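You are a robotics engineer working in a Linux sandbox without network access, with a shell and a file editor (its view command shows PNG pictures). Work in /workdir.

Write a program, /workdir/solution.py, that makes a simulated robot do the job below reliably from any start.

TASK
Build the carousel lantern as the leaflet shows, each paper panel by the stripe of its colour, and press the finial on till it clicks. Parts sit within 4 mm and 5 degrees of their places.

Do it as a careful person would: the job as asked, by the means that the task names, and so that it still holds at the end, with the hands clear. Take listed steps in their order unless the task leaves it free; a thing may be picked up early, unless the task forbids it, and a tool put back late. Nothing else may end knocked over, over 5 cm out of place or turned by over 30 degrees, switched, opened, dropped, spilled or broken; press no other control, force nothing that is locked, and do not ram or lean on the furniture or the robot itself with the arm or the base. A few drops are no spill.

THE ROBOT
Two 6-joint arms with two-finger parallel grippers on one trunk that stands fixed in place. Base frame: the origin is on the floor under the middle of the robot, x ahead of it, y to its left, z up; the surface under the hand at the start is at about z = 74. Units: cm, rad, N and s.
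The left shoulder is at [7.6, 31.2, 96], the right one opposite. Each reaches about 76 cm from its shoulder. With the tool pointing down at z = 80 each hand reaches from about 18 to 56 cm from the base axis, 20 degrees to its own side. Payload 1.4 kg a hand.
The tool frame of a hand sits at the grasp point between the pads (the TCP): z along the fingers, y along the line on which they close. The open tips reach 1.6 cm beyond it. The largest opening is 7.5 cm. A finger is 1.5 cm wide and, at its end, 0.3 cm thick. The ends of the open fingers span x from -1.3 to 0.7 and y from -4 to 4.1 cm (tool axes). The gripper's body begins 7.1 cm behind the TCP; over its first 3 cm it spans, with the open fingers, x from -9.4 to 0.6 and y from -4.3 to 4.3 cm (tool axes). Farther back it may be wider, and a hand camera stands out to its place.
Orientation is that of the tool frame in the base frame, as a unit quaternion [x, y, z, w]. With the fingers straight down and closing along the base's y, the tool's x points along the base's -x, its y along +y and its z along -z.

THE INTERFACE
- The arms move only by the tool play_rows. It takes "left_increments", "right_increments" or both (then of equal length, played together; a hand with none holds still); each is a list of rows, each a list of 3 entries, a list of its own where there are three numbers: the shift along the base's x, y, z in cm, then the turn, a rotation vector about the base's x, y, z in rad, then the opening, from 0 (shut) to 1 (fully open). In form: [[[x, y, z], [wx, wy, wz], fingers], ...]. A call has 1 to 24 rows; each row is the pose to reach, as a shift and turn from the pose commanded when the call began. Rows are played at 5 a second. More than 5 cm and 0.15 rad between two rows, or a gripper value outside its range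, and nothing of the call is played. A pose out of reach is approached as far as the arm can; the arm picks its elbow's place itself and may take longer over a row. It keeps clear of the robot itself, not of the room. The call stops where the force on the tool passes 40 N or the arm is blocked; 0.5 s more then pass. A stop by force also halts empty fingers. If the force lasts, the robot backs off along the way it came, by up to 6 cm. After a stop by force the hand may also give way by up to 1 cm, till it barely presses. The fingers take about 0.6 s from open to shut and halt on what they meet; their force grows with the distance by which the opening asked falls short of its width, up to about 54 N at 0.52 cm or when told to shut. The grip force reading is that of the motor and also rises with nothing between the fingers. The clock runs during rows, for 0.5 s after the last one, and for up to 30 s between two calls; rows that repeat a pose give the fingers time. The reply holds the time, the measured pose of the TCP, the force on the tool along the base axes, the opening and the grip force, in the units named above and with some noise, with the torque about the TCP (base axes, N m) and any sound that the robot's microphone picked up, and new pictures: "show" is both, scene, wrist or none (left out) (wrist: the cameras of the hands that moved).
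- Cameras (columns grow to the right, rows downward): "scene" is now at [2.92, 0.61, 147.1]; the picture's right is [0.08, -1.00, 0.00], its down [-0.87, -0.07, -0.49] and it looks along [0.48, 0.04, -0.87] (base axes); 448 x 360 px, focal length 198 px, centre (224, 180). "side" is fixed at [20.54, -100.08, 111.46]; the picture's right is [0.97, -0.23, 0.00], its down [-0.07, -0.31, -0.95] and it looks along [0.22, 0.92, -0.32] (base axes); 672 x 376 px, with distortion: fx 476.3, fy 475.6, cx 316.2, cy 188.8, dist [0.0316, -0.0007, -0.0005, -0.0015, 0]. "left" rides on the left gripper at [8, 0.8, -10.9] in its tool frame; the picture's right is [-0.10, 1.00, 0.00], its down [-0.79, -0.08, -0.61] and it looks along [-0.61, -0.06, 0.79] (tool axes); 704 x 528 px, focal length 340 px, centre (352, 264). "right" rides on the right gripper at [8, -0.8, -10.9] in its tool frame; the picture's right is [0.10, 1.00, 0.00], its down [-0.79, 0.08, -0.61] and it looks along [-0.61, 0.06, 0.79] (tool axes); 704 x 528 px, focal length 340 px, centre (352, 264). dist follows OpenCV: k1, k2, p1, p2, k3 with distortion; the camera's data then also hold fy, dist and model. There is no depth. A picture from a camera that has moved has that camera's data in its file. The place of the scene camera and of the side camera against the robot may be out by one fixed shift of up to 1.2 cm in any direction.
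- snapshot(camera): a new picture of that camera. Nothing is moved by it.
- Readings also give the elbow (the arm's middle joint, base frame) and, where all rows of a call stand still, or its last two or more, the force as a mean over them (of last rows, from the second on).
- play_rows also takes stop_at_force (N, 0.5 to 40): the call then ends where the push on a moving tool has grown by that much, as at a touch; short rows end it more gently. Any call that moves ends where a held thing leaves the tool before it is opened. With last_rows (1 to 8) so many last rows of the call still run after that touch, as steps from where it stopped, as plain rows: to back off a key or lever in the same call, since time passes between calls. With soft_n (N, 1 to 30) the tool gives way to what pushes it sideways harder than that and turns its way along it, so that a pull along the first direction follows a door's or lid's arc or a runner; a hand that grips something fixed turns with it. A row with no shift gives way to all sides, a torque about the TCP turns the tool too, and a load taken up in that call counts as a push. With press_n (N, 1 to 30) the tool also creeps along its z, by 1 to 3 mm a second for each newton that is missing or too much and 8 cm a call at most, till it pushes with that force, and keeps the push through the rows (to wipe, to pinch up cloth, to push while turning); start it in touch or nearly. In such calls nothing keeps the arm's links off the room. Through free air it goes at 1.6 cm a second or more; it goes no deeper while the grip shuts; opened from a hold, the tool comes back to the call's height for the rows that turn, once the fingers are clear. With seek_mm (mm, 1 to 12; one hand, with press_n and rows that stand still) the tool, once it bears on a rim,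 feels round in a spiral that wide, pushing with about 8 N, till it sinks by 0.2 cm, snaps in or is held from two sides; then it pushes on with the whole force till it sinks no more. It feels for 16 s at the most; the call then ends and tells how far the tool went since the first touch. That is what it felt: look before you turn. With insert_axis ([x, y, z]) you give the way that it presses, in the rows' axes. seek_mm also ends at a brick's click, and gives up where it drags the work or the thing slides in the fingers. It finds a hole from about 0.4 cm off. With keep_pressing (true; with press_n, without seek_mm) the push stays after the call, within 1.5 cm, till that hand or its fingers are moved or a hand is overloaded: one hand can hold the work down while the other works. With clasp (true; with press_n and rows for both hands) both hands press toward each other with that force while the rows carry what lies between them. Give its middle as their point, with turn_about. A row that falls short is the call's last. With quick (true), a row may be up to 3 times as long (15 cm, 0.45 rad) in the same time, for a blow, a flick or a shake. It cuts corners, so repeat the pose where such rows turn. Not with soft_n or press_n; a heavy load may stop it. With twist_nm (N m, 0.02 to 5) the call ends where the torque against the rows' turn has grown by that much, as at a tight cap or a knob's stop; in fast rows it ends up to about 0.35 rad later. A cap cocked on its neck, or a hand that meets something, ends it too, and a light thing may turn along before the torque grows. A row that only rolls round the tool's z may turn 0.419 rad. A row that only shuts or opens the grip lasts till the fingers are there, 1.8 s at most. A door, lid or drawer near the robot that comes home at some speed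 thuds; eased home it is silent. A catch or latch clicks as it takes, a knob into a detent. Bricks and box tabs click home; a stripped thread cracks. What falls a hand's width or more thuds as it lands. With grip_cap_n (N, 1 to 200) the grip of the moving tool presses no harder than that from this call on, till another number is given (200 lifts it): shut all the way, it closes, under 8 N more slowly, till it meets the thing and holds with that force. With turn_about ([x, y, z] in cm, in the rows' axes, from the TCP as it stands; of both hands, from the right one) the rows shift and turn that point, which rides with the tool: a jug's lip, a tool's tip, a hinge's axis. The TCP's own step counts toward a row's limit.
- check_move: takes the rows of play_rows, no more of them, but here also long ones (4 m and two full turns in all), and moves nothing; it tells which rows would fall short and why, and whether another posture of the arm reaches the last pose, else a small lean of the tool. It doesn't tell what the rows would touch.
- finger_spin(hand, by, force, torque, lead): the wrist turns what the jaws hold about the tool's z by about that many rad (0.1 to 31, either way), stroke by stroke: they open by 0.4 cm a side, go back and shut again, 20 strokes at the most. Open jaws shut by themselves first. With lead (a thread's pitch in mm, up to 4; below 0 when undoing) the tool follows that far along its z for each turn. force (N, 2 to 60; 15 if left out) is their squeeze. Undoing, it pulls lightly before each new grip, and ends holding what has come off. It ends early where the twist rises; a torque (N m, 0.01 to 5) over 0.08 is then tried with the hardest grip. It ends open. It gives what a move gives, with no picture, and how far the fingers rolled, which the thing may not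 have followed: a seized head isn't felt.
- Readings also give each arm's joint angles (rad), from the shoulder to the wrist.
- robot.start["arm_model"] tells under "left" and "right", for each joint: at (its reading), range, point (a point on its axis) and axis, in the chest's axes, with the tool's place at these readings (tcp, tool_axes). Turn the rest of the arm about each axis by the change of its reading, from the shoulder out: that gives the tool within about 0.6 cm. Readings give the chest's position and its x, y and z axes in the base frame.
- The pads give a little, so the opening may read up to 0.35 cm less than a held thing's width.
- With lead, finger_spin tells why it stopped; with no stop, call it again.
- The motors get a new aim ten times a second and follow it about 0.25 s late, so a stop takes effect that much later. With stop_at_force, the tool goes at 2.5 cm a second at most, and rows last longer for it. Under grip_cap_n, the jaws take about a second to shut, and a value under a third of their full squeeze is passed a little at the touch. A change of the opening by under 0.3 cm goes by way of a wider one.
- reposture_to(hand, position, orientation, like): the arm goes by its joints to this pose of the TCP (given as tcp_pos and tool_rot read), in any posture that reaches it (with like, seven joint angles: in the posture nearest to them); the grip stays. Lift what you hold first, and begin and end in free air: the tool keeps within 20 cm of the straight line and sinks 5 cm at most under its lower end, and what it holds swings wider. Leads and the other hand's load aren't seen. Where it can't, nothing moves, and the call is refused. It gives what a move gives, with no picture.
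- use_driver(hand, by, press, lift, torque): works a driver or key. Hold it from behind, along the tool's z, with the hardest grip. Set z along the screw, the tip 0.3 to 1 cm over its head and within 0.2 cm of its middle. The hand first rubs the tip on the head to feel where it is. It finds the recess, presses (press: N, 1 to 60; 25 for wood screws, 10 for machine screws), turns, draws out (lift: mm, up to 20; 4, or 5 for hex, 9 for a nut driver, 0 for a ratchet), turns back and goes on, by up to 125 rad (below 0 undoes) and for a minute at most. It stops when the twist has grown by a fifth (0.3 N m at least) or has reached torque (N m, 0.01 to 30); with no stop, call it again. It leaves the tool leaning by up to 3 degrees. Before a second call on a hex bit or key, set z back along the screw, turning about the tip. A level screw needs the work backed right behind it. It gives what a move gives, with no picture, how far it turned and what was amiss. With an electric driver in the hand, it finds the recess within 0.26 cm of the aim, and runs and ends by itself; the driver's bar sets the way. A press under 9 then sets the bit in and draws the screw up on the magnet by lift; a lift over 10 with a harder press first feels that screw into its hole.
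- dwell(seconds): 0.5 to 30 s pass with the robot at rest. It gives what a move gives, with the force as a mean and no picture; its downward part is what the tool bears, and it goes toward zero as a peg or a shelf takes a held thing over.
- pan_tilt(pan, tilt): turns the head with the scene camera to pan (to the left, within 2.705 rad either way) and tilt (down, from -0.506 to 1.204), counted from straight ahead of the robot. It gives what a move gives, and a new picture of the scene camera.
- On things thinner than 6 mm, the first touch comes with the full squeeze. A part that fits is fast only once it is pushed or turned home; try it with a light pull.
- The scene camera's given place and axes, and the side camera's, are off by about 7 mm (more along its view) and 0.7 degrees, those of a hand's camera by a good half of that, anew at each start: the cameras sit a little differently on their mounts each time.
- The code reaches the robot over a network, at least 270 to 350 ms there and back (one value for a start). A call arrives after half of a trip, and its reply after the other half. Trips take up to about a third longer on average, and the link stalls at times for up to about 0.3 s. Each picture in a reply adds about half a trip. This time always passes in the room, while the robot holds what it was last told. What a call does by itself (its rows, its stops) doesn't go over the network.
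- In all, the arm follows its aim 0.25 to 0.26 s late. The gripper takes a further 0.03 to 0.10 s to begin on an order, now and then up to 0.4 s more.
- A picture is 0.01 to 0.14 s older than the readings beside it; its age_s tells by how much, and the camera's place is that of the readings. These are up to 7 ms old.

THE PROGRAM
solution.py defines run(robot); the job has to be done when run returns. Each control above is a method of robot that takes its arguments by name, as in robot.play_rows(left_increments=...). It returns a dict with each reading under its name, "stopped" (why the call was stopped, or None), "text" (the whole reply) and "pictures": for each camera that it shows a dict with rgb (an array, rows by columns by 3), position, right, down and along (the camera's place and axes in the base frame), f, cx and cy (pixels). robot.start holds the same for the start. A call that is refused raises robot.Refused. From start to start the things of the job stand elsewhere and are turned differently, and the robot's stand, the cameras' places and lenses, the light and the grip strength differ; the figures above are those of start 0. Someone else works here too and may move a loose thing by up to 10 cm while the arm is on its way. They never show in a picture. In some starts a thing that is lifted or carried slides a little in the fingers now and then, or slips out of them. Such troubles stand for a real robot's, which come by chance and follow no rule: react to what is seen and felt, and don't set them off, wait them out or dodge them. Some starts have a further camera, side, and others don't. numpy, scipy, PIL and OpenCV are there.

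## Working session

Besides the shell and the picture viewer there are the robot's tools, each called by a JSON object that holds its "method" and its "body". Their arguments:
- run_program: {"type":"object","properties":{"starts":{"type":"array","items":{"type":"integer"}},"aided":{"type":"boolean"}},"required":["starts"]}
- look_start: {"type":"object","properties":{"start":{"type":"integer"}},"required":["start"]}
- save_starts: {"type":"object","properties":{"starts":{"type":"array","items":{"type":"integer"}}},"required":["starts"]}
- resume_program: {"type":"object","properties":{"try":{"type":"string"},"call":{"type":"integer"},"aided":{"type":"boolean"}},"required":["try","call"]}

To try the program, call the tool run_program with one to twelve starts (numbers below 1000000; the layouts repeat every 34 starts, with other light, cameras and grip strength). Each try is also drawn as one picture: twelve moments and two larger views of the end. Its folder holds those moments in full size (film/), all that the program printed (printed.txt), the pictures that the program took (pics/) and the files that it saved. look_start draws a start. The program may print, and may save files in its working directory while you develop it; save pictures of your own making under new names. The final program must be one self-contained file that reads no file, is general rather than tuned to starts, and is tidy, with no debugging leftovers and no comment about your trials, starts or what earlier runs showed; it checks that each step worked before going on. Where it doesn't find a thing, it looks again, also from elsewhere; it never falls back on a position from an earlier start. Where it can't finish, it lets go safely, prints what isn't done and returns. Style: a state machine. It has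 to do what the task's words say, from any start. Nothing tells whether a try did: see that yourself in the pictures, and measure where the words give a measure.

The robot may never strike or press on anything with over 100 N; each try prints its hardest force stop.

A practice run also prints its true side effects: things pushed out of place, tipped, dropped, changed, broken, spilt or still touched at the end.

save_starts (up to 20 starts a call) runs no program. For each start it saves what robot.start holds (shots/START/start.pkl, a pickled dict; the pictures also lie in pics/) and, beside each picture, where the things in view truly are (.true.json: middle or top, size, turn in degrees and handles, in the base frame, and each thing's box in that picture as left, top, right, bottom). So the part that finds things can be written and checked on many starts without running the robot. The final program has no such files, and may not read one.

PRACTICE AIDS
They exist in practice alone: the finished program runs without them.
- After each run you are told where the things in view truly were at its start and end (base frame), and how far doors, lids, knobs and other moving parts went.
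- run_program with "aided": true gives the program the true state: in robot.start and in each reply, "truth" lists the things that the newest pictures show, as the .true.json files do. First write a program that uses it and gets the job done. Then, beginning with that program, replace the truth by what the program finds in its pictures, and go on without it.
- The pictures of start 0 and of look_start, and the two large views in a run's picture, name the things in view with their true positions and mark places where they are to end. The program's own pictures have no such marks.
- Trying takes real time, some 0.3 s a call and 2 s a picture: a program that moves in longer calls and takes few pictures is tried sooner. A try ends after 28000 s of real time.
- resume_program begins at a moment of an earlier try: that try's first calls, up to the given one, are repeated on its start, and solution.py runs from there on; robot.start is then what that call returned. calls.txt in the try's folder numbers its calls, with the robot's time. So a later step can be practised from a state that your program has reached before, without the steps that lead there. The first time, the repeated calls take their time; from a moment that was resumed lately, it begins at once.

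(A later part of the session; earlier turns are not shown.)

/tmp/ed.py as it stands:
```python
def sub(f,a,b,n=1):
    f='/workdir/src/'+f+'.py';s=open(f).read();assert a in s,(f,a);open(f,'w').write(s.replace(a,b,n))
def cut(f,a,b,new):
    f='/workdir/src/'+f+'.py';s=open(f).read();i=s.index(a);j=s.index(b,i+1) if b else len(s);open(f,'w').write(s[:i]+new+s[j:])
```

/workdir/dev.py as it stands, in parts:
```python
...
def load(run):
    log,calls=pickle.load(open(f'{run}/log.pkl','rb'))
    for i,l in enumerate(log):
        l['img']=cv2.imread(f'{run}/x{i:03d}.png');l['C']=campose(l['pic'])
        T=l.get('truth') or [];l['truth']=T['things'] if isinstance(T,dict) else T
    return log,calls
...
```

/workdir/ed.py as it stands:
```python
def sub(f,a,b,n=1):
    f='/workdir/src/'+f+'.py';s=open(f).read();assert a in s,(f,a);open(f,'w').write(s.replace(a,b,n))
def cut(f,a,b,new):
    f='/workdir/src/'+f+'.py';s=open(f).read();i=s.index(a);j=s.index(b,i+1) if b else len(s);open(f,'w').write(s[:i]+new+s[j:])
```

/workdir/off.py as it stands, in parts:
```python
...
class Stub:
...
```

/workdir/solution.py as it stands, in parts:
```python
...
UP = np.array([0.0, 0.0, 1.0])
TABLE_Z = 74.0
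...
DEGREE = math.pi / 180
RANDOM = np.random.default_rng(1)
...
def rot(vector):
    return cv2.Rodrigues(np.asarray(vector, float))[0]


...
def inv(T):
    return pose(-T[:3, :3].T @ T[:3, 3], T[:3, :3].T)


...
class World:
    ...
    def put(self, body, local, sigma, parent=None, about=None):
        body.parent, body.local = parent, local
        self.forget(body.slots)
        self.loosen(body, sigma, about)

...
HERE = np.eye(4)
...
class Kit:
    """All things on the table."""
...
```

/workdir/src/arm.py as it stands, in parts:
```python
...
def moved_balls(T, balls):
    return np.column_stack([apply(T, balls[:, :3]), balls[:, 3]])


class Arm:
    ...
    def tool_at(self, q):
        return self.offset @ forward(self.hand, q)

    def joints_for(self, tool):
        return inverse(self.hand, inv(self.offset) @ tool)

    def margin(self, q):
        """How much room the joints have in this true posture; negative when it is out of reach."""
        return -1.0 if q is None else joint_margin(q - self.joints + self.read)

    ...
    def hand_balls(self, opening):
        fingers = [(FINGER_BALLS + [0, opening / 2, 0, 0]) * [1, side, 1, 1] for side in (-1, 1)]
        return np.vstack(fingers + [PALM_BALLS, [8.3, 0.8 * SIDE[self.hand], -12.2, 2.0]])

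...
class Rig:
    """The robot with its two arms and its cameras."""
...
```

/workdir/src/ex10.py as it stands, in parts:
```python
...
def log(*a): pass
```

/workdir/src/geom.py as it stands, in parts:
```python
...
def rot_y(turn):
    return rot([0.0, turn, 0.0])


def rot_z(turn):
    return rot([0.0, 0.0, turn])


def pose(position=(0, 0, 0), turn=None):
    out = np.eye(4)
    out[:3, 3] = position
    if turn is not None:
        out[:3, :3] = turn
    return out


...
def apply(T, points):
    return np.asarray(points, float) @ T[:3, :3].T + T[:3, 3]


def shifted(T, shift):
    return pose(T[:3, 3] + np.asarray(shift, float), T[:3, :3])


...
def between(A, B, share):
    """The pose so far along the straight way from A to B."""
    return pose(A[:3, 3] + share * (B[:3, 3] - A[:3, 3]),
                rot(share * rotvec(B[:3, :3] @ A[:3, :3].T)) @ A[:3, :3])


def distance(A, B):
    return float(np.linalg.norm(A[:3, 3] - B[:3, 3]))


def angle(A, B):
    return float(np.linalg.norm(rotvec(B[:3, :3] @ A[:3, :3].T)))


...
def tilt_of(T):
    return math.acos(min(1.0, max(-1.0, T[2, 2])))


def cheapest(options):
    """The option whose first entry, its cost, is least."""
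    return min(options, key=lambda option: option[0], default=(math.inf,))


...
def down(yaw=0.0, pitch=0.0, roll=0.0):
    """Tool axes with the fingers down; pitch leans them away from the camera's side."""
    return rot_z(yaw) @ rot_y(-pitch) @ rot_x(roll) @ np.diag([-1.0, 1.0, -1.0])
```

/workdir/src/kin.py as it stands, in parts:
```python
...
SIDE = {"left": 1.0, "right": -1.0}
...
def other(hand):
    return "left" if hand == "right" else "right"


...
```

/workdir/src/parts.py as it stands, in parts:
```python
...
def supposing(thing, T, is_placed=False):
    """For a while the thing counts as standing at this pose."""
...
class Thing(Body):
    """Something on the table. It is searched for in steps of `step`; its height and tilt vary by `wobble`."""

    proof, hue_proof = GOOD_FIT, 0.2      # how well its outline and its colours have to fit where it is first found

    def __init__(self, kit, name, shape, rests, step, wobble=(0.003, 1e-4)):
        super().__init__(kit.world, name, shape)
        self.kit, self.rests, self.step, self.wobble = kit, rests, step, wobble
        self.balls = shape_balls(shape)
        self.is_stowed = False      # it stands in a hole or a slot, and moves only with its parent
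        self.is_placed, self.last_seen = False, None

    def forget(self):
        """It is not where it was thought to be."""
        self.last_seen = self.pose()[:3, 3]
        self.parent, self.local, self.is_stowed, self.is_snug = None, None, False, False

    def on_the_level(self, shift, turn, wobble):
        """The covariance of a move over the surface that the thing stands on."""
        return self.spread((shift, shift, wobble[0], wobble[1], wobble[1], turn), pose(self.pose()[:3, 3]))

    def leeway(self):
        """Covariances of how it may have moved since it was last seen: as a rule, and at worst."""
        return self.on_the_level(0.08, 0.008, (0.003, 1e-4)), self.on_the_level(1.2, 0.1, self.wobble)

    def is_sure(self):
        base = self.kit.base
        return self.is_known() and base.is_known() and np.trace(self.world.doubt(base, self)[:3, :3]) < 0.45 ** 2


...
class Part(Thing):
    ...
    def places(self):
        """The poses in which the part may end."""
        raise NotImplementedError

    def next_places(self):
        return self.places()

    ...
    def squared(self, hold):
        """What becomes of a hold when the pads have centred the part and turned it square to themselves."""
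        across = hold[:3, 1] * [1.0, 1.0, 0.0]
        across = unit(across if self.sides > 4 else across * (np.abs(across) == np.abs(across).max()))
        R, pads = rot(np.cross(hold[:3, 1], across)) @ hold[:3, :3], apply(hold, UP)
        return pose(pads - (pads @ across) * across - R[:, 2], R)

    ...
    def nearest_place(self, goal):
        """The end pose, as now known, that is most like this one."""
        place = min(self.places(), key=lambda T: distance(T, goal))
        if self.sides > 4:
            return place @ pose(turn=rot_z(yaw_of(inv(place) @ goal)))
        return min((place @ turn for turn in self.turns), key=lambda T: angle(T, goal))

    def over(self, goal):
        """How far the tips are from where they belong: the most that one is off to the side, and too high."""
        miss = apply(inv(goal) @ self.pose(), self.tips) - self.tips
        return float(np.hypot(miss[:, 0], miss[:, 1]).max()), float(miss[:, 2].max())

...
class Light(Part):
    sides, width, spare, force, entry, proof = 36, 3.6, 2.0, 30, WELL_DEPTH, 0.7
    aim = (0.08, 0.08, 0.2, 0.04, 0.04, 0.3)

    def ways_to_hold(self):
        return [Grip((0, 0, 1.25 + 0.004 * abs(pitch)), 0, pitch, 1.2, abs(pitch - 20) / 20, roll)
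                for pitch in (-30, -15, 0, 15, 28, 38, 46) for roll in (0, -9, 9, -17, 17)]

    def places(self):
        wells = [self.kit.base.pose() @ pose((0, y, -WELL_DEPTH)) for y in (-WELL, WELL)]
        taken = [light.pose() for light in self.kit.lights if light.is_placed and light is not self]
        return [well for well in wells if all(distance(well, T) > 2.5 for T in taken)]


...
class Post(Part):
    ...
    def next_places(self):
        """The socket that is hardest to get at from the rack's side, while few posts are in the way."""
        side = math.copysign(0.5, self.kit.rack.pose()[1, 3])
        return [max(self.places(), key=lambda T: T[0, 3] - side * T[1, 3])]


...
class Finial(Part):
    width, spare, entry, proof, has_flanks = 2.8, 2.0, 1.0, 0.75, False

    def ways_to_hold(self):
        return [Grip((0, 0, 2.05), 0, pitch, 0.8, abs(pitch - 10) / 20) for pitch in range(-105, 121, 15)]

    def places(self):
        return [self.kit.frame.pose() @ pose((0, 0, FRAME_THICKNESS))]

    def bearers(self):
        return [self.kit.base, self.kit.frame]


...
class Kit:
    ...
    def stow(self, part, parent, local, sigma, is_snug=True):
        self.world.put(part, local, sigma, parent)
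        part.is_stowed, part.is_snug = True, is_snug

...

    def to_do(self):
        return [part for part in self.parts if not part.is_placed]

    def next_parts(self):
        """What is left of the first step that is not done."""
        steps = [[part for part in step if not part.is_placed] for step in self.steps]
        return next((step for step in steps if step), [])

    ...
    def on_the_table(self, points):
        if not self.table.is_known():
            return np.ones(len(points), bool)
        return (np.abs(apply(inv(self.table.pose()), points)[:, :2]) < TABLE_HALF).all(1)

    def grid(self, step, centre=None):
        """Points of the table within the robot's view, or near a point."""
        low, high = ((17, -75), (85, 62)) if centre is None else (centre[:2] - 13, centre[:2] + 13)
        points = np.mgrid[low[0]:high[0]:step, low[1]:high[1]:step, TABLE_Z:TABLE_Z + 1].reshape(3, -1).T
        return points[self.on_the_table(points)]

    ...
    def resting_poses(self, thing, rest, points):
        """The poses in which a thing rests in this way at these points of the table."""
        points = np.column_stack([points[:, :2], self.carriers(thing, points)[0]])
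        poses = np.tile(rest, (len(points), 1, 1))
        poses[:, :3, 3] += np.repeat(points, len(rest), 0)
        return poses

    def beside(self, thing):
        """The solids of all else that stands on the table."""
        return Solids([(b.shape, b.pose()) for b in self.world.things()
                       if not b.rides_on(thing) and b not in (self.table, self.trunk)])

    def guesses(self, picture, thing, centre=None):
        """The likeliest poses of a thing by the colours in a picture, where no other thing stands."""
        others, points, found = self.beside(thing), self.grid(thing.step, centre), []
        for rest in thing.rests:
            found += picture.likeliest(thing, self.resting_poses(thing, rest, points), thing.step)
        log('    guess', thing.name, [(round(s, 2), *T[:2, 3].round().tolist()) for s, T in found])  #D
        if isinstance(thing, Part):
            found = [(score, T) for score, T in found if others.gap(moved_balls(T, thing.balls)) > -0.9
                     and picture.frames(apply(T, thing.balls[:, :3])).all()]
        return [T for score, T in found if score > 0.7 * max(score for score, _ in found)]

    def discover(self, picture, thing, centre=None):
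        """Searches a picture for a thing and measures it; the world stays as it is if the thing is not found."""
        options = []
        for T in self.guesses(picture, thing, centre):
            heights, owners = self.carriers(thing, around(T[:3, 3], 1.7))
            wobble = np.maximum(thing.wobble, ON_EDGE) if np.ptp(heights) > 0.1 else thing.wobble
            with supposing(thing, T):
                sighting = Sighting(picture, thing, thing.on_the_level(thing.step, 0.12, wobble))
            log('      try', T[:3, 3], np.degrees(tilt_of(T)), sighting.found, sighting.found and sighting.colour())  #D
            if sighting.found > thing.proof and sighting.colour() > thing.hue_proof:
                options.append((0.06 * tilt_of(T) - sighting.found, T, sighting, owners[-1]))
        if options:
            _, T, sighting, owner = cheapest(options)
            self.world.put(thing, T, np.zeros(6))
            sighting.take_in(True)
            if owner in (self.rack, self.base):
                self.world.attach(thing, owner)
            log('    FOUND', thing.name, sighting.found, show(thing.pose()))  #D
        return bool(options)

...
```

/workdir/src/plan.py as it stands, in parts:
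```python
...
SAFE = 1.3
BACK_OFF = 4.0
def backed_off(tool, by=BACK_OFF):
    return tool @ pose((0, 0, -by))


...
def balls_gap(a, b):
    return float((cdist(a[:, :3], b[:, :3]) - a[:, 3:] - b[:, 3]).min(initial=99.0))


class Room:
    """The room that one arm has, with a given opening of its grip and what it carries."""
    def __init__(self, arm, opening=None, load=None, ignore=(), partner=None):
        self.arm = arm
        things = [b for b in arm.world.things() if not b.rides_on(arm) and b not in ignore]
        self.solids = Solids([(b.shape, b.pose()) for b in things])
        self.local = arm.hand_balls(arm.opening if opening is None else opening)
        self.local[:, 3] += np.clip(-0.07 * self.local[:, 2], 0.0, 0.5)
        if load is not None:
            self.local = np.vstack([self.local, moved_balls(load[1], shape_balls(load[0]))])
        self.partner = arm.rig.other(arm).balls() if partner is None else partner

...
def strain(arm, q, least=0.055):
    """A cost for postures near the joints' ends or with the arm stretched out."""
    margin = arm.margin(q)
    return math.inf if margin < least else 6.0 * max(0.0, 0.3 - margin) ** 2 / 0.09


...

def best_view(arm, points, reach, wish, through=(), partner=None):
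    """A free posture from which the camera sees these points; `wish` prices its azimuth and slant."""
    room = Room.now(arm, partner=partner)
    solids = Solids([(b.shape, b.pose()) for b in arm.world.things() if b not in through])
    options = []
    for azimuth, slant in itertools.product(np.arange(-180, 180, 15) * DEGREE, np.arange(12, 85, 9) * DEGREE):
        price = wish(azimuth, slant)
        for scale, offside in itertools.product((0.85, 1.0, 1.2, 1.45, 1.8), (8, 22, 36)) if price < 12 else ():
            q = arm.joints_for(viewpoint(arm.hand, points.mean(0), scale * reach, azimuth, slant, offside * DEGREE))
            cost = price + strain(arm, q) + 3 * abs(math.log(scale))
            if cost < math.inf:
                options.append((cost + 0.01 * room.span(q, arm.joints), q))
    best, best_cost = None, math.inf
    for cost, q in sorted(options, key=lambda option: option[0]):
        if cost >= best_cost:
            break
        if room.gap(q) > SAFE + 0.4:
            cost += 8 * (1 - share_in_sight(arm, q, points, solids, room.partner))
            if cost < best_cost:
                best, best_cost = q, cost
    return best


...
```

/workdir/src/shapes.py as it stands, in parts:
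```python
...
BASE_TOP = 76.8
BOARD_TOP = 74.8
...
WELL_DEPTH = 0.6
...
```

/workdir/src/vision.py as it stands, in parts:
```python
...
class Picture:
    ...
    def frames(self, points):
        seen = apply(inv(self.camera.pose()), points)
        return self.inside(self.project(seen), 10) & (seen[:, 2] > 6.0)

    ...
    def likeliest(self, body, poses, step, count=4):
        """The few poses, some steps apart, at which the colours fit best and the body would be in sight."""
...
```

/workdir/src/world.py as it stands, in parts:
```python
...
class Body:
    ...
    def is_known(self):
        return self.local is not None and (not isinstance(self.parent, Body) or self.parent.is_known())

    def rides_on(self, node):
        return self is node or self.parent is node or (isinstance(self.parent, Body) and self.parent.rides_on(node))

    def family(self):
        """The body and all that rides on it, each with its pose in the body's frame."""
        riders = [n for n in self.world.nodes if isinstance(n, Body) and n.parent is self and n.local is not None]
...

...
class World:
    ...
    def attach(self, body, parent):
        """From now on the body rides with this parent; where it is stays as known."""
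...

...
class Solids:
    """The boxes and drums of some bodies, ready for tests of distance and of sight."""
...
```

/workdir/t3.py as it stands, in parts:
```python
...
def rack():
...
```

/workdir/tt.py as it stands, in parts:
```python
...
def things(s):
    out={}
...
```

```bash
cd /workdir && cat > e3.py <<'E'
from ed import *
cut('parts','    def guesses(','    def discover(','''    def guesses(self, picture, thing, centre=None):
        """The likeliest poses of a thing by the colours in a picture, where no other thing stands; the best first."""
        others, points, found = self.beside(thing), self.grid(thing.step, centre), []
        for rest in thing.rests:
            some = picture.likeliest(thing, self.resting_poses(thing, rest, points), thing.step)
            log('    guess', thing.name, [(round(s, 2), *T[:2, 3].round().tolist()) for s, T in some])  #D
            if isinstance(thing, Part):
                some = [(score, T) for score, T in some if others.gap(moved_balls(T, thing.balls)) > -0.9
                        and picture.frames(apply(T, thing.balls[:, :3])).all()]
            found += [(score, T) for score, T in some if score > 0.7 * some[0][0]]
        return [T for _, T in sorted(found, key=lambda guess: -guess[0])]

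''')
sub('parts','36, 3.6, 2.0, 30, WELL_DEPTH, 0.7','36, 3.6, 2.0, 30, WELL_DEPTH, 0.74')
sub('parts','2.8, 2.0, 1.0, 0.75, False','2.8, 2.0, 1.0, 0.78, False')
sub('parts','GOOD_FIT, 0.2 ','GOOD_FIT, 0.25')
sub('parts','''        self.is_placed, self.last_seen = False, None
''','''        self.is_placed, self.last_seen = False, None
        self.slid = HERE            # how far the robot has slid it
''')
sub('parts','''    def forget(self):''','''    def all_balls(self, T):
        """Balls that fill the thing and its riders when it has this pose."""
        return np.vstack([moved_balls(T @ local, member.balls) for member, local in self.family()])

    def forget(self):''')
sub('parts','''    def leeway(self):
        unnoticed''','''    def is_in(self, goal):
        aside, height = self.over(goal)
        return aside < 0.35 and height < self.entry - 0.27

    def is_right(self):
        """Whether it sits in its place, with a margin to what is asked."""
        goal, middle = self.nearest_place(self.pose()), pose(self.balls[:, :3].mean(0))
        return (max(distance(goal, self.pose()), distance(goal @ middle, self.pose() @ middle)) < 0.33
                and angle(goal, self.pose()) < 4.5 * DEGREE)

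    def leeway(self):
        unnoticed''')
sub('parts','''    def to_do(self):''','''    def fix(self, part):
        """The part is in its place for good."""
        if part.fits_snugly:
            self.stow(part, self.base, inv(self.base.pose()) @ part.nearest_place(part.pose()), SNUG)
        part.is_placed = part.is_stowed = True

    def to_do(self):''')
sub('plan','''def best_view(arm, points, reach, wish, through=(), partner=None):
    """A free posture from which the camera sees these points; `wish` prices its azimuth and slant."""''','''def best_view(arm, points, reach, wish, through=(), partner=None, lowest=TABLE_Z):
    """A free posture from which the camera sees these points; `wish` prices its azimuth and slant."""''')
sub('plan','''        if room.gap(q) > SAFE + 0.4:''','''        if arm.tool_at(q)[2, 3] > lowest and room.gap(q) > SAFE + 0.4:''')
sub('plan','''        things = [b for b in arm.world.things() if not b.rides_on(arm) and b not in ignore]''','''        things = [b for b in arm.world.things() if not any(b.rides_on(node) for node in (arm, *ignore))]''')
E
python e3.py
cat > src/choice.py <<'E'


# ---------------------------------------------------------------- choosing hands and grips

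HOVER = 1.8
NOBODY = np.zeros((0, 4))
PASSING = 7.0      # the cost of passing a part from hand to hand
MEETING = np.array([36.0, 0.0, 102.0])


def effort(room, *tools, lenient=False):
    """A cost for having the tool at all these poses; infinite where it cannot be."""
    joints = [room.arm.joints_for(T) for T in tools]
    cost = max(strain(room.arm, q, 0.025 if lenient else 0.055) for q in joints)
    for q in joints if cost < math.inf else ():
        gap = room.gap(q)
        if gap < (-0.15 if lenient else 0.05):
            return math.inf
        cost += 1.5 * max(0.0, 0.8 - gap)
    return cost


def picks(part):
    """The ways in which the part can be taken, the best first: cost, arm, hold and grip.

    A hold is the tool's pose in the part's frame.
    """
    found = []
    for arm in part.kit.rig.arms:
        room = Room(arm, part.width + part.spare, ignore=[part], partner=NOBODY)
        for grip, turn in itertools.product(part.grips, part.turns):
            tool = part.pose() @ turn @ grip.pose
            if arm.margin(arm.joints_for(tool)) > 0.0:
                cost = effort(room, tool, backed_off(tool), shifted(tool, part.lift * UP))
                cost += sum(4.0 for bad in part.bad_holds if distance(bad, tool) < 2.0 and angle(bad, tool) < 0.35)
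                if cost < math.inf:
                    found.append((cost + grip.cost, arm, turn @ grip.pose, grip))
    return sorted(found, key=lambda option: option[0])


class Placing:
    """The ways in which the hands can get a part to one of some places."""

    def __init__(self, part, places):
        self.part, self.places, self.rig = part, places, part.kit.rig
        self.rooms = {arm: Room(arm, part.width + part.spare / 2, ignore=[part], partner=NOBODY) for arm in self.rig.arms}
        self.hands = {arm: arm.hand_balls(part.width + part.spare) for arm in self.rig.arms}
        self.by_grip = {}

    def direct(self, arm, hold, lenient=False):
        """The least cost of placing the part with this hold, and the part's pose then."""
        options = []
        for goal in (place @ turn for place in self.places for turn in self.part.turns):
            tool = goal @ hold
            above = shifted(tool, (self.part.entry + HOVER) * UP)
            options.append((effort(self.rooms[arm], tool, backed_off(tool, 2.5), above, lenient=lenient), goal))
        return cheapest(options)

    def cost(self, arm, grip):
        if (arm, grip) not in self.by_grip:
            self.by_grip[arm, grip] = self.direct(arm, self.part.squared(grip.pose))[0]
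        return self.by_grip[arm, grip]

    def least_cost(self, enough=2.5):
        """The cost of placing the part in the best grip for that, or in one that is good enough."""
        least = math.inf
        for grip, arm in itertools.product(sorted(self.part.grips, key=lambda grip: grip.cost), self.rig.arms):
            if least > enough:
                least = min(least, self.cost(arm, grip))
        return least

    def passing(self, starts, limit=math.inf):
        """The best way on from one of these (cost, arm, hold) by the other hand.

        Gives the cost, that arm and hold, the other hand's hold and the part's pose when it is passed.
        """
        part, best, tried = self.part, (limit,), 0
        if min((start[0] for start in starts), default=math.inf) + PASSING >= limit:
            return (math.inf,)
        pairs = [(cost + PASSING + grip.cost + self.cost(self.rig.other(arm), grip), arm, hold, turn @ grip.pose)
                 for cost, arm, hold in starts for grip in part.grips for turn in part.turns[::1 + part.sides // 12]]
        for cost, arm, hold, new_hold in sorted(pairs, key=lambda pair: pair[0])[:4000]:
            if cost + 1.0 >= best[0] or tried > 40:
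                break
            if self.has_room(arm, hold, new_hold):
                price, *meeting = self.meeting(arm, hold, new_hold)
                best, tried = cheapest([best, (cost + price, arm, hold, new_hold, *meeting)]), tried + 1
        return best if len(best) > 1 else (math.inf,)

    def passing_twice(self, starts):
        """The same, where the part has to come back to the first hand in a new hold."""
        new_holds = [turn @ grip.pose for grip in self.part.grips for turn in self.part.turns[::1 + self.part.sides // 6]]
        for cost, arm, hold in starts[:8] if self.least_cost() < math.inf else ():
            middles = [(cost + PASSING, self.rig.other(arm), new) for new in new_holds if self.has_room(arm, hold, new)]
            for _ in range(4):
                best = self.passing(middles)
                if best[0] == math.inf:
                    break
                price, *meeting = self.meeting(arm, hold, best[2])
                if price < math.inf:
                    return best[0] + price, arm, hold, best[2], *meeting
                middles = [middle for middle in middles if middle[2] is not best[2]]
        return (math.inf,)

    def has_room(self, giver, hold, new_hold):
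        """Whether both hands can have hold of the part at once, and each can back off."""
        return all(balls_gap(moved_balls(backed_off(hold, one), self.hands[giver]),
                             moved_balls(backed_off(new_hold, two), self.hands[self.rig.other(giver)])) > 1.5
                   for one, two in ((0.0, 0.0), (0.0, BACK_OFF), (BACK_OFF, 0.0)))

    def meeting(self, giver, hold, new_hold):
        """The best pose of the part for the other hand to take it in: cost and pose."""
        taker, part = self.rig.other(giver), self.part
        easy = [down(-0.9 * SIDE[arm.hand], 0.8) @ T[:3, :3].T for arm, T in ((giver, hold), (taker, new_hold))]
        mean = Rotation.from_matrix(easy).mean().as_matrix()
        options = []
        for scatter in RANDOM.normal(size=(300, 6)).clip(-2, 2) * [4.0, 4.0, 3.0, 0.5, 0.5, 0.5]:
            T = pose(MEETING + scatter[:3], rot(scatter[3:]) @ mean) @ pose(-(hold[:3, 3] + new_hold[:3, 3]) / 2)
            cost = strain(giver, giver.joints_for(T @ hold)) + 0.6 * tilt_of(T)
            if cost < math.inf:
                options.append((cost + strain(taker, taker.joints_for(T @ new_hold)), T))
        for cost, T in sorted(options, key=lambda option: option[0])[:25]:
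            for arm, mine, theirs in ((giver, hold, new_hold), (taker, new_hold, hold)):
                if cost < math.inf:
                    waiting = self.rig.other(arm)
                    partner = waiting.balls(waiting.joints_for(T @ theirs), waiting.hand_balls(part.width))
                    room = Room(arm, part.width + part.spare, ignore=[part], partner=partner)
                    cost += effort(room, T @ mine, backed_off(T @ mine))
            if cost < math.inf and self.rooms[giver].solids.gap(moved_balls(T, part.balls)) > 2.0:
                return cost, T
        return (math.inf,)

    def best_way(self, starts, direct):
        best = cheapest([direct, self.passing(starts, direct[0])])
        return best if best[0] < math.inf else self.passing_twice(starts)

    def best_pick(self):
        """The best way to begin: cost, arm and hold."""
        starts = picks(self.part)
        direct = cheapest([(cost + self.cost(arm, grip), arm, hold) for cost, arm, hold, grip in starts])
        return self.best_way([start[:3] for start in starts[:60]], direct)[:3]


# ---------------------------------------------------------------- choosing how to slide the rack or the base

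SLIDES = sorted(((x, y, 0.0) for x in np.arange(-12.0, 3.0, 2.0) for y in np.arange(-10.0, 11.0, 2.5) if x or y),
                key=np.linalg.norm)


def can_slide(carrier, goal):
    """Whether the carrier gets to this pose over the table without running into anything."""
    kit = carrier.kit
    others, table = kit.beside(carrier), Solids([(b.shape, b.pose()) for b in (kit.table, kit.trunk) if b.is_known()])
    least = min(others.gap(carrier.all_balls(carrier.pose())) - 0.05, 1.0)
    for share in np.linspace(0.0, 1.0, int(distance(carrier.pose(), goal)) + 2)[1:]:
        balls = carrier.all_balls(between(carrier.pose(), goal, share))
        if others.gap(balls) < least or table.gap(balls + [0, 0, 1.5, 0]) < 1.0:
            return False
    return bool(kit.on_the_table(balls[:, :3]).mean() > 0.9)


def best_handle(carrier, goal):
    """The best way to drag the carrier to this pose by something that sits in it: cost, arm, handle and hold."""
    options = []
    for handle in (member for member, _ in carrier.family() if member.is_snug and member.parent is carrier):
        for cost, arm, hold, _ in picks(handle)[:40]:
            for share in (0.5, 1.0, 1.15):
                with supposing(carrier, between(carrier.pose(), goal, share)):
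                    room, tool = Room(arm, handle.width + handle.spare, ignore=[handle], partner=NOBODY), handle.pose() @ hold
                    cost += effort(room, tool, backed_off(tool)) / 3
            options.append((cost + 0.5 * (tool[2, 3] - TABLE_Z), arm, handle, hold))
    return cheapest(options)


def best_slide(carrier, hardship, enough):
    """Where to slide the carrier so that the hardship (a cost) is least; None if it is best left where it is."""
    options = [(hardship(), None)]
    for shift in SLIDES if options[0][0] > enough else ():
        price, goal = 1.0 + 0.5 * np.linalg.norm(shift), shifted(carrier.pose(), shift)
        if price + enough / 2 > cheapest(options)[0]:
            break
        if can_slide(carrier, goal):
            with supposing(carrier, goal):
                cost = price + hardship()
            log('  slide', carrier.name, np.array(shift), cost)  #D
            if cost < cheapest(options)[0] and best_handle(carrier, goal)[0] < math.inf:
                options.append((cost, goal))
    return cheapest(options)[1]


def hardest_placing(kit):
    """The cost of the hardest of all placings that are yet to come."""
    worst = 0.0
    with contextlib.ExitStack() as built:
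        for part in kit.to_do():
            place = part.next_places()[0]
            if worst < math.inf:
                worst = max(worst, Placing(part, [place]).least_cost())
            built.enter_context(supposing(part, place, True))
    return worst
E
cat > src/truth.py <<'E'

def kit_from_truth(rig,things):
    kit=Kit(rig);w=rig.world;g=lambda n:[t for t in things if t['name']==n];flat=[.1,.1,.005,1e-4,1e-4,.01]
    P=lambda t,z,dy=90:pose([*t['centre'][:2],z],rot_z((t['yaw']+dy)*DEGREE))
    w.put(kit.base,P(g('lantern base')[0],BASE_TOP),flat)
    ps=sorted(g('grooved post'),key=lambda t:t['centre'][0]);sp=g('bamboo spindle')[0];R=P(dict(sp,yaw=ps[0]['yaw']),BOARD_TOP)@pose([-8.7,11.5,0]);w.put(kit.rack,R,flat)
    tx,ty=round((R[0,3]-1.5)/5)*5+21,round((R[1,3]+.5)/5)*5-32
    w.put(kit.table,pose([tx,ty,74]),[.3,.3,0,0,0,.003]);w.put(kit.leaflet,pose([tx+1,ty+2,74],rot_y(.5)),[1,1,0,0,0,.03])
    for b,t in zip(kit.lights,g('tea light')):
        T=P(t,t['centre'][2]-.9)
        if t['tilt']>8:
            u=inv(R)[:3,:3]@(T[:3,3]-R[:3,3]);u=np.sign(u)*(abs(u/[12.5,16.5,99])==abs(u/[12.5,16.5,99]).max());T=pose(t['centre'],rot(np.cross(UP,R[:3,:3]@u)*t['tilt']*DEGREE))@pose([0,0,-.9])
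        w.put(b,T,[.2,.2,.1,.003+t['tilt']*.012,.003+t['tilt']*.012,.001])
        if t['centre'][2]>75.65: w.attach(b,kit.rack)
    for t in g('carp carousel'): w.put(kit.carousel,P(t,t['centre'][2]+.67),[.2,.2,.3,.06,.06,.001])
    for t in g('top frame'): w.put(kit.frame,P(t,t['centre'][2]-.9),[.2,.2,.2,.04,.04,.02])
    for t in g('lotus finial'): w.put(kit.finial,P(t,t['centre'][2]-2) if t['tilt']<45 else pose(t['centre'],rot_z(t['yaw']*DEGREE)@rot_y(1.57))@pose([0,0,-2]),[.2,.2,.1,.005,.005,.001])
    tr=[t for t in g('bamboo board') if t['centre'][1]<0];w.put(kit.tray,P(tr[0],BOARD_TOP) if tr else pose([tx-19.5,ty-31,BOARD_TOP]),[.5,.5,.01,1e-4,1e-4,.03])
    return kit
E
cat > t10.py <<'E'
import tt
exec(open('off.py').read())
if sys.argv[1]=='v': del sys.argv[1]
else: log=lambda *a:None
for s in map(int,sys.argv[1:]):
    t0=time.time();rig=Rig(Stub(pickle.load(open(f'shots/{s}/start.pkl','rb'))));kit=kit_from_truth(rig,tt.things(s));w=rig.world;out=[];b0=kit.base.pose()[:2,3].round();r0=kit.rack.pose()[:2,3].round()
    def slide(c,h,e):
        t1=time.time();G=best_slide(c,h,e)
        if G is not None:
            hd=best_handle(c,G);out.append('<%s %s by %s %s%.0f %.0fs>'%(c.name,(G[:2,3]-c.pose()[:2,3]).round(1),hd[2].name,hd[1].hand[0],hd[0],time.time()-t1));c.local=G
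        else: out.append('<%.0f %.0fs>'%(h(),time.time()-t1))
        return G is not None
    while kit.next_parts():
        t1=time.time()
        for again in (0,1):
            for p in sorted(kit.next_parts(),key=lambda p:p.pose()[0,3]):
                pl=p.next_places();P=Placing(p,pl);b=P.best_pick()
                if b[0]<math.inf: break
            if b[0]<math.inf or again or not slide(kit.rack,lambda:Placing(p,pl).best_pick()[0],8.0): break
        out.append(p.name[:2]+':'+('%s%.0f%s'%(b[1].hand[0],b[0],'' if P.direct(b[1],p.squared(b[2]))[0]<9 else 'H') if b[0]<math.inf else 'NO')+('(%.0fs)'%(time.time()-t1) if time.time()-t1>3 else ''));p.parent=None;p.local=pl[0];w.attach(p,kit.base);kit.fix(p)
        if p is kit.spindle: slide(kit.base,lambda:hardest_placing(kit),5.0)
    print(s,b0,r0,' '.join(out),'%.0fs'%(time.time()-t0),flush=True)
E
mv src/skills.py old/skills_prev.py; export OMP_NUM_THREADS=1 OPENBLAS_NUM_THREADS=1; (timeout 550 python t10.py 0 8 14 30 16 1 > /tmp/a.txt 2>&1 &); timeout 550 python t10.py 24 26 10 29 2; cat /tmp/a.txt
```

```text
24 [ 53. -17.] [52. 14.] te:l2 <rack [-4.  0.] by spindle l3 5s> te:l4(5s) sp:r1 <base [-2.  0.] by spindle r3 1s> ca:r0 po:r20H po:r2 po:r2 po:l2 gr:r3 re:r2 bl:l6 <rack [-6.  0.] by rack's bar l3 6s> ye:r6(6s) to:r1 fi:r1 17s
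26 [48. -4.] [52. 30.] te:r1(4s) <rack [-4.  0.] by spindle l3 7s> te:l5(8s) sp:l0 <3 0s> ca:r0 po:l17H po:l3 po:l3 po:l2 gr:l16H re:l1 bl:l1 <rack [-2.   2.5] by rack's bar l3 1s> ye:l4 to:r1 fi:r1 15s
10 [ 48. -10.] [46. 20.] te:r1(3s) te:l1 sp:l1 <base [-4.  0.] by spindle r3 1s> ca:r0 po:l24H po:r3 po:r4 po:l2 gr:r3 re:l2 bl:l4 <rack [-10.   0.] by rack's bar l3 13s> ye:r5(13s) to:r0 fi:r1 20s
29 [ 47. -16.] [46. 14.] te:r1(4s) <rack [-2.  0.] by spindle l3 4s> te:l3(5s) sp:r0 <2 0s> ca:r0 po:r19H po:r2 po:r2 po:l2 gr:r3 re:r1 bl:l3 ye:l16H to:r0 fi:r0 13s
2 [42. -3.] [42. 30.] te:l1 te:l1(4s) sp:l0 <1 0s> ca:r0 po:l17H po:l2 po:l2 po:l2 gr:l1 re:l5 bl:l2 ye:l1 to:r0 fi:r0 10s
0 [ 43. -11.] [42. 20.] te:r1(4s) te:l7 sp:l0 <1 0s> ca:r0 po:l21H po:r2 po:r2 po:l2 gr:r1 re:r2 bl:l2 ye:l15H to:r0 fi:r0 9s
8 [ 52. -10.] [52. 20.] te:r1(5s) te:l4 sp:l1 <inf 1s> ca:r1 po:r22H po:r2 po:r3 po:l2 re:r11H <rack [-10.    7.5] by rack's bar l3 9s> bl:l4(9s) ye:l12H <inf 4s> gr:NO(4s) to:r1 fi:r1 24s
14 [50. -2.] [47. 30.] te:r1(4s) <rack [-4.   7.5] by spindle l3 8s> te:l4(8s) sp:l0 <4 0s> ca:r1 po:l16H po:l2 po:l16H po:l2 gr:l1 re:l6 bl:l4 ye:l1 to:r1 fi:r1 15s
30 [55. -3.] [52. 30.] te:r1(4s) te:l1 sp:l1 <base [-4.  0.] by spindle r3 1s> ca:r1 po:l17H po:r5 po:l5 po:l2 gr:l13H re:l2 bl:l4 <rack [-4.  5.] by rack's bar l3 1s> ye:l4 to:r1 fi:r1 10s
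16 [34.  3.] [42. 34.] te:l1 te:r1 sp:l0 <2 0s> ca:r0 po:l2 po:l2 po:l2 po:l2 gr:l0 re:l1 bl:l1 ye:l0 to:r0 fi:r0 9s
```

```bash
cd /workdir; ls; wc -l src/*.py; cat mk.sh; cat src/geom.py src/kin.py
```

```text
__pycache__
an10.py
an11.py
an5.pkl
an5.py
an6.py
an7.py
an8.py
an9.py
arm1.pkl
ba.py
cams9.pkl
cams9b.pkl
chk.py
dev.py
dry.py
e1.py
e2.py
e3.py
ed.py
fitarm.py
fitarm2.py
fitarm3.py
fitbase.py
gridv.py
kin0.py
log.txt
mk.sh
mos.py
off.py
off2.py
offold.py
old
ortho.py
pics
plot.py
reach1.py
res.py
runs
s19.sh
shots
solution.py
src
start0
t1.py
t10.py
t11.py
t12.py
t13.py
t14.py
t15.py
t16.py
t17.py
t18.py
t19.py
t2.py
t20.py
t21.py
t22.py
t3.py
t4.py
t5.py
t6.py
t7.py
t8.py
t9.py
tri0.py
tt.py
v
viz.py
   365 src/arm.py
   200 src/choice.py
    37 src/debug.py
    17 src/ex1.py
    29 src/ex10.py
    31 src/ex2.py
    22 src/ex3.py
    15 src/ex4.py
    18 src/ex5.py
    67 src/ex6.py
    76 src/ex7.py
    38 src/ex8.py
   103 src/ex9.py
    49 src/explore_lib.py
   135 src/geom.py
    92 src/kin.py
   404 src/parts.py
   186 src/plan.py
   333 src/shapes.py
    19 src/truth.py
   323 src/vision.py
   149 src/world.py
  2708 total
#!/bin/sh
cd /workdir; cat src/geom.py src/kin.py src/shapes.py src/world.py src/vision.py src/arm.py src/plan.py src/parts.py src/skills.py $(for m in "$@"; do echo src/$m.py; done) > solution.py; python -m py_compile solution.py
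import collections
import contextlib
import enum
import itertools
import math

import cv2
import numpy as np
from scipy.spatial import cKDTree
from scipy.spatial.distance import cdist
from scipy.spatial.transform import Rotation

UP = np.array([0.0, 0.0, 1.0])
HERE = np.eye(4)
TABLE_Z = 74.0
QUARTER = math.pi / 2
DEGREE = math.pi / 180
RANDOM = np.random.default_rng(1)


# ---------------------------------------------------------------- poses

def rot(vector):
    return cv2.Rodrigues(np.asarray(vector, float))[0]


def rotvec(R):
    axis = 0.5 * np.array([R[2, 1] - R[1, 2], R[0, 2] - R[2, 0], R[1, 0] - R[0, 1]])
    sine, cosine = math.sqrt(axis @ axis), 0.5 * (R[0, 0] + R[1, 1] + R[2, 2] - 1.0)
    if cosine < -0.9:
        return Rotation.from_matrix(R).as_rotvec()
    return axis * (math.atan2(sine, cosine) / sine if sine > 1e-9 else 1.0)


def rot_x(turn):
    return rot([turn, 0.0, 0.0])


def rot_y(turn):
    return rot([0.0, turn, 0.0])


def rot_z(turn):
    return rot([0.0, 0.0, turn])


def pose(position=(0, 0, 0), turn=None):
    out = np.eye(4)
    out[:3, 3] = position
    if turn is not None:
        out[:3, :3] = turn
    return out


def inv(T):
    return pose(-T[:3, :3].T @ T[:3, 3], T[:3, :3].T)


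def apply(T, points):
    return np.asarray(points, float) @ T[:3, :3].T + T[:3, 3]


def shifted(T, shift):
    return pose(T[:3, 3] + np.asarray(shift, float), T[:3, :3])


def hat(v):
    return np.array([[0.0, -v[2], v[1]], [v[2], 0.0, -v[0]], [-v[1], v[0], 0.0]])


def sweep(turn):
    W = hat(turn)
    return np.eye(3) + W / 2 + W @ W / 6


def screw(twist):
    """The pose that a small twist (shift, turn) leads to."""
    return pose(sweep(twist[3:]) @ twist[:3], rot(twist[3:]))


def unscrew(T):
    turn = rotvec(T[:3, :3])
    return np.concatenate([np.linalg.solve(sweep(turn), T[:3, 3]), turn])


def adjoint(T):
    out = np.zeros((6, 6))
    out[:3, :3] = out[3:, 3:] = T[:3, :3]
    out[:3, 3:] = hat(T[:3, 3]) @ T[:3, :3]
    return out


def between(A, B, share):
    """The pose so far along the straight way from A to B."""
    return pose(A[:3, 3] + share * (B[:3, 3] - A[:3, 3]),
                rot(share * rotvec(B[:3, :3] @ A[:3, :3].T)) @ A[:3, :3])


def distance(A, B):
    return float(np.linalg.norm(A[:3, 3] - B[:3, 3]))


def angle(A, B):
    return float(np.linalg.norm(rotvec(B[:3, :3] @ A[:3, :3].T)))


def unit(v):
    v = np.asarray(v, float)
    return v / max(np.linalg.norm(v), 1e-12)


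def wrap(turn, period=2 * math.pi):
    return (turn + period / 2) % period - period / 2


def yaw_of(T):
    return math.atan2(T[1, 0] - T[0, 1], T[0, 0] + T[1, 1])


def tilt_of(T):
    return math.acos(min(1.0, max(-1.0, T[2, 2])))


def cheapest(options):
    """The option whose first entry, its cost, is least."""
    return min(options, key=lambda option: option[0], default=(math.inf,))


def around(point, size):
    return np.asarray(point) + size * np.array([(1, 1, 0), (1, -1, 0), (-1, 1, 0), (-1, -1, 0), (0, 0, 0)], float)


def down(yaw=0.0, pitch=0.0, roll=0.0):
    """Tool axes with the fingers down; pitch leans them away from the camera's side."""
    return rot_z(yaw) @ rot_y(-pitch) @ rot_x(roll) @ np.diag([-1.0, 1.0, -1.0])


# ---------------------------------------------------------------- arm kinematics
# Joints, alike for both arms: heading, shoulder, elbow, wrist pitch, wrist swing, roll.

HANDS = ("left", "right")
SIDE = {"left": 1.0, "right": -1.0}
UPPER_ARM, FOREARM, FOREARM_BEND = 26.4, math.hypot(24.5, 6.0), math.atan2(6.0, 24.5)
WRIST_LINK = 7.395
TCP_FROM_WRIST = np.array([4.4, 0.0, 16.63])
JOINT_LOW = np.array([-2.5, -1.535, 0.24, -1.535, -1.535, -2.059])
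JOINT_HIGH = np.array([2.5, 2.059, 3.054, 1.535, 1.535, 2.059])
FLIP = np.diag([-1.0, 1.0, -1.0])


def other(hand):
    return "left" if hand == "right" else "right"


def shoulder(hand):
    return np.array([6.0, 30.0 * SIDE[hand], 96.0])


def joints_from_reading(hand, angles):
    s = SIDE[hand]
    return np.array([-s * angles[0], angles[1], angles[3], angles[4],
                     s * (angles[5] - math.pi / 2), s * angles[6]])


def chain(hand, q):
    """The tool's pose, and a point on and the direction of each joint's axis."""
    ch, sh = math.cos(q[0]), math.sin(q[0])
    ahead, across = np.array([ch, sh, 0.0]), np.array([-sh, ch, 0.0])
    p0 = shoulder(hand)
    p1 = p0 + 2.0 * ahead
    p2 = p1 + UPPER_ARM * (math.sin(q[1]) * ahead + math.cos(q[1]) * UP)
    a = q[1] + q[2] - FOREARM_BEND
    p3 = p2 + FOREARM * (math.sin(a) * ahead + math.cos(a) * UP)
    a = q[1] + q[2] + q[3] - math.pi
    swing_axis = math.cos(a) * ahead - math.sin(a) * UP
    link = math.sin(a) * ahead + math.cos(a) * UP
    p4 = p3 - WRIST_LINK * link
    c, s = math.cos(q[4]), math.sin(q[4])
    side, back = c * across + s * link, c * link - s * across
    c, s = math.cos(q[5]), math.sin(q[5])
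    R = np.array([-c * swing_axis - s * side, c * side - s * swing_axis, -back]).T
    return (pose(p4 + R @ TCP_FROM_WRIST, R), np.array([p0, p1, p2, p3, p4, p4]),
            np.array([UP, across, across, across, swing_axis, back]))


def forward(hand, q):
    return chain(hand, q)[0]


def jacobian(hand, q):
    T, points, axes = chain(hand, q)
    return np.vstack([np.cross(axes, T[:3, 3] - points).T, axes.T])


def inverse(hand, T):
    """The elbow-up joints for a tool pose, or None beyond the arm's length."""
    R = T[:3, :3]
    w = T[:3, 3] - R @ TCP_FROM_WRIST - shoulder(hand)
    heading = math.atan2(w[1], w[0])
    ch, sh = math.cos(heading), math.sin(heading)
    M = np.array([[ch, sh, 0.0], [-sh, ch, 0.0], [0.0, 0.0, 1.0]]) @ R @ FLIP
    pitch = math.atan2(M[0, 2], M[2, 2])
    swing = -math.asin(min(1.0, max(-1.0, M[1, 2])))
    roll = math.atan2(M[1, 0], M[1, 1])
    r = math.hypot(w[0], w[1]) - 2.0 + WRIST_LINK * math.sin(pitch)
    z = w[2] + WRIST_LINK * math.cos(pitch)
    c = (r * r + z * z - UPPER_ARM ** 2 - FOREARM ** 2) / (2 * UPPER_ARM * FOREARM)
    if abs(c) >= 1.0:
        return None
    bend = math.acos(c)
    lift = math.atan2(r, z) - math.atan2(FOREARM * math.sin(bend), UPPER_ARM + FOREARM * c)
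    elbow = bend + FOREARM_BEND
    return np.array([heading, lift, elbow, wrap(pitch + math.pi - lift - elbow), swing, roll])


def joint_margin(q):
    """How far (rad) the nearest joint is from its end, or the elbow from being stretched."""
    room = np.minimum(q - JOINT_LOW, JOINT_HIGH - q)
    room[2] = min(0.5 * (q[2] - JOINT_LOW[2] - 0.15), JOINT_HIGH[2] - q[2])
    return float(room.min())


def camera_mount(hand):
    """The nominal pose of a hand's camera in its tool frame."""
    s = SIDE[hand]
    R = np.array([[-0.0975 * s, 0.9952, 0.0], [-0.7871, -0.077 * s, -0.612], [-0.6091, -0.0597 * s, 0.7908]]).T
    return pose([8.0, 0.78 * s, -10.9], Rotation.from_matrix(R).as_matrix())
```

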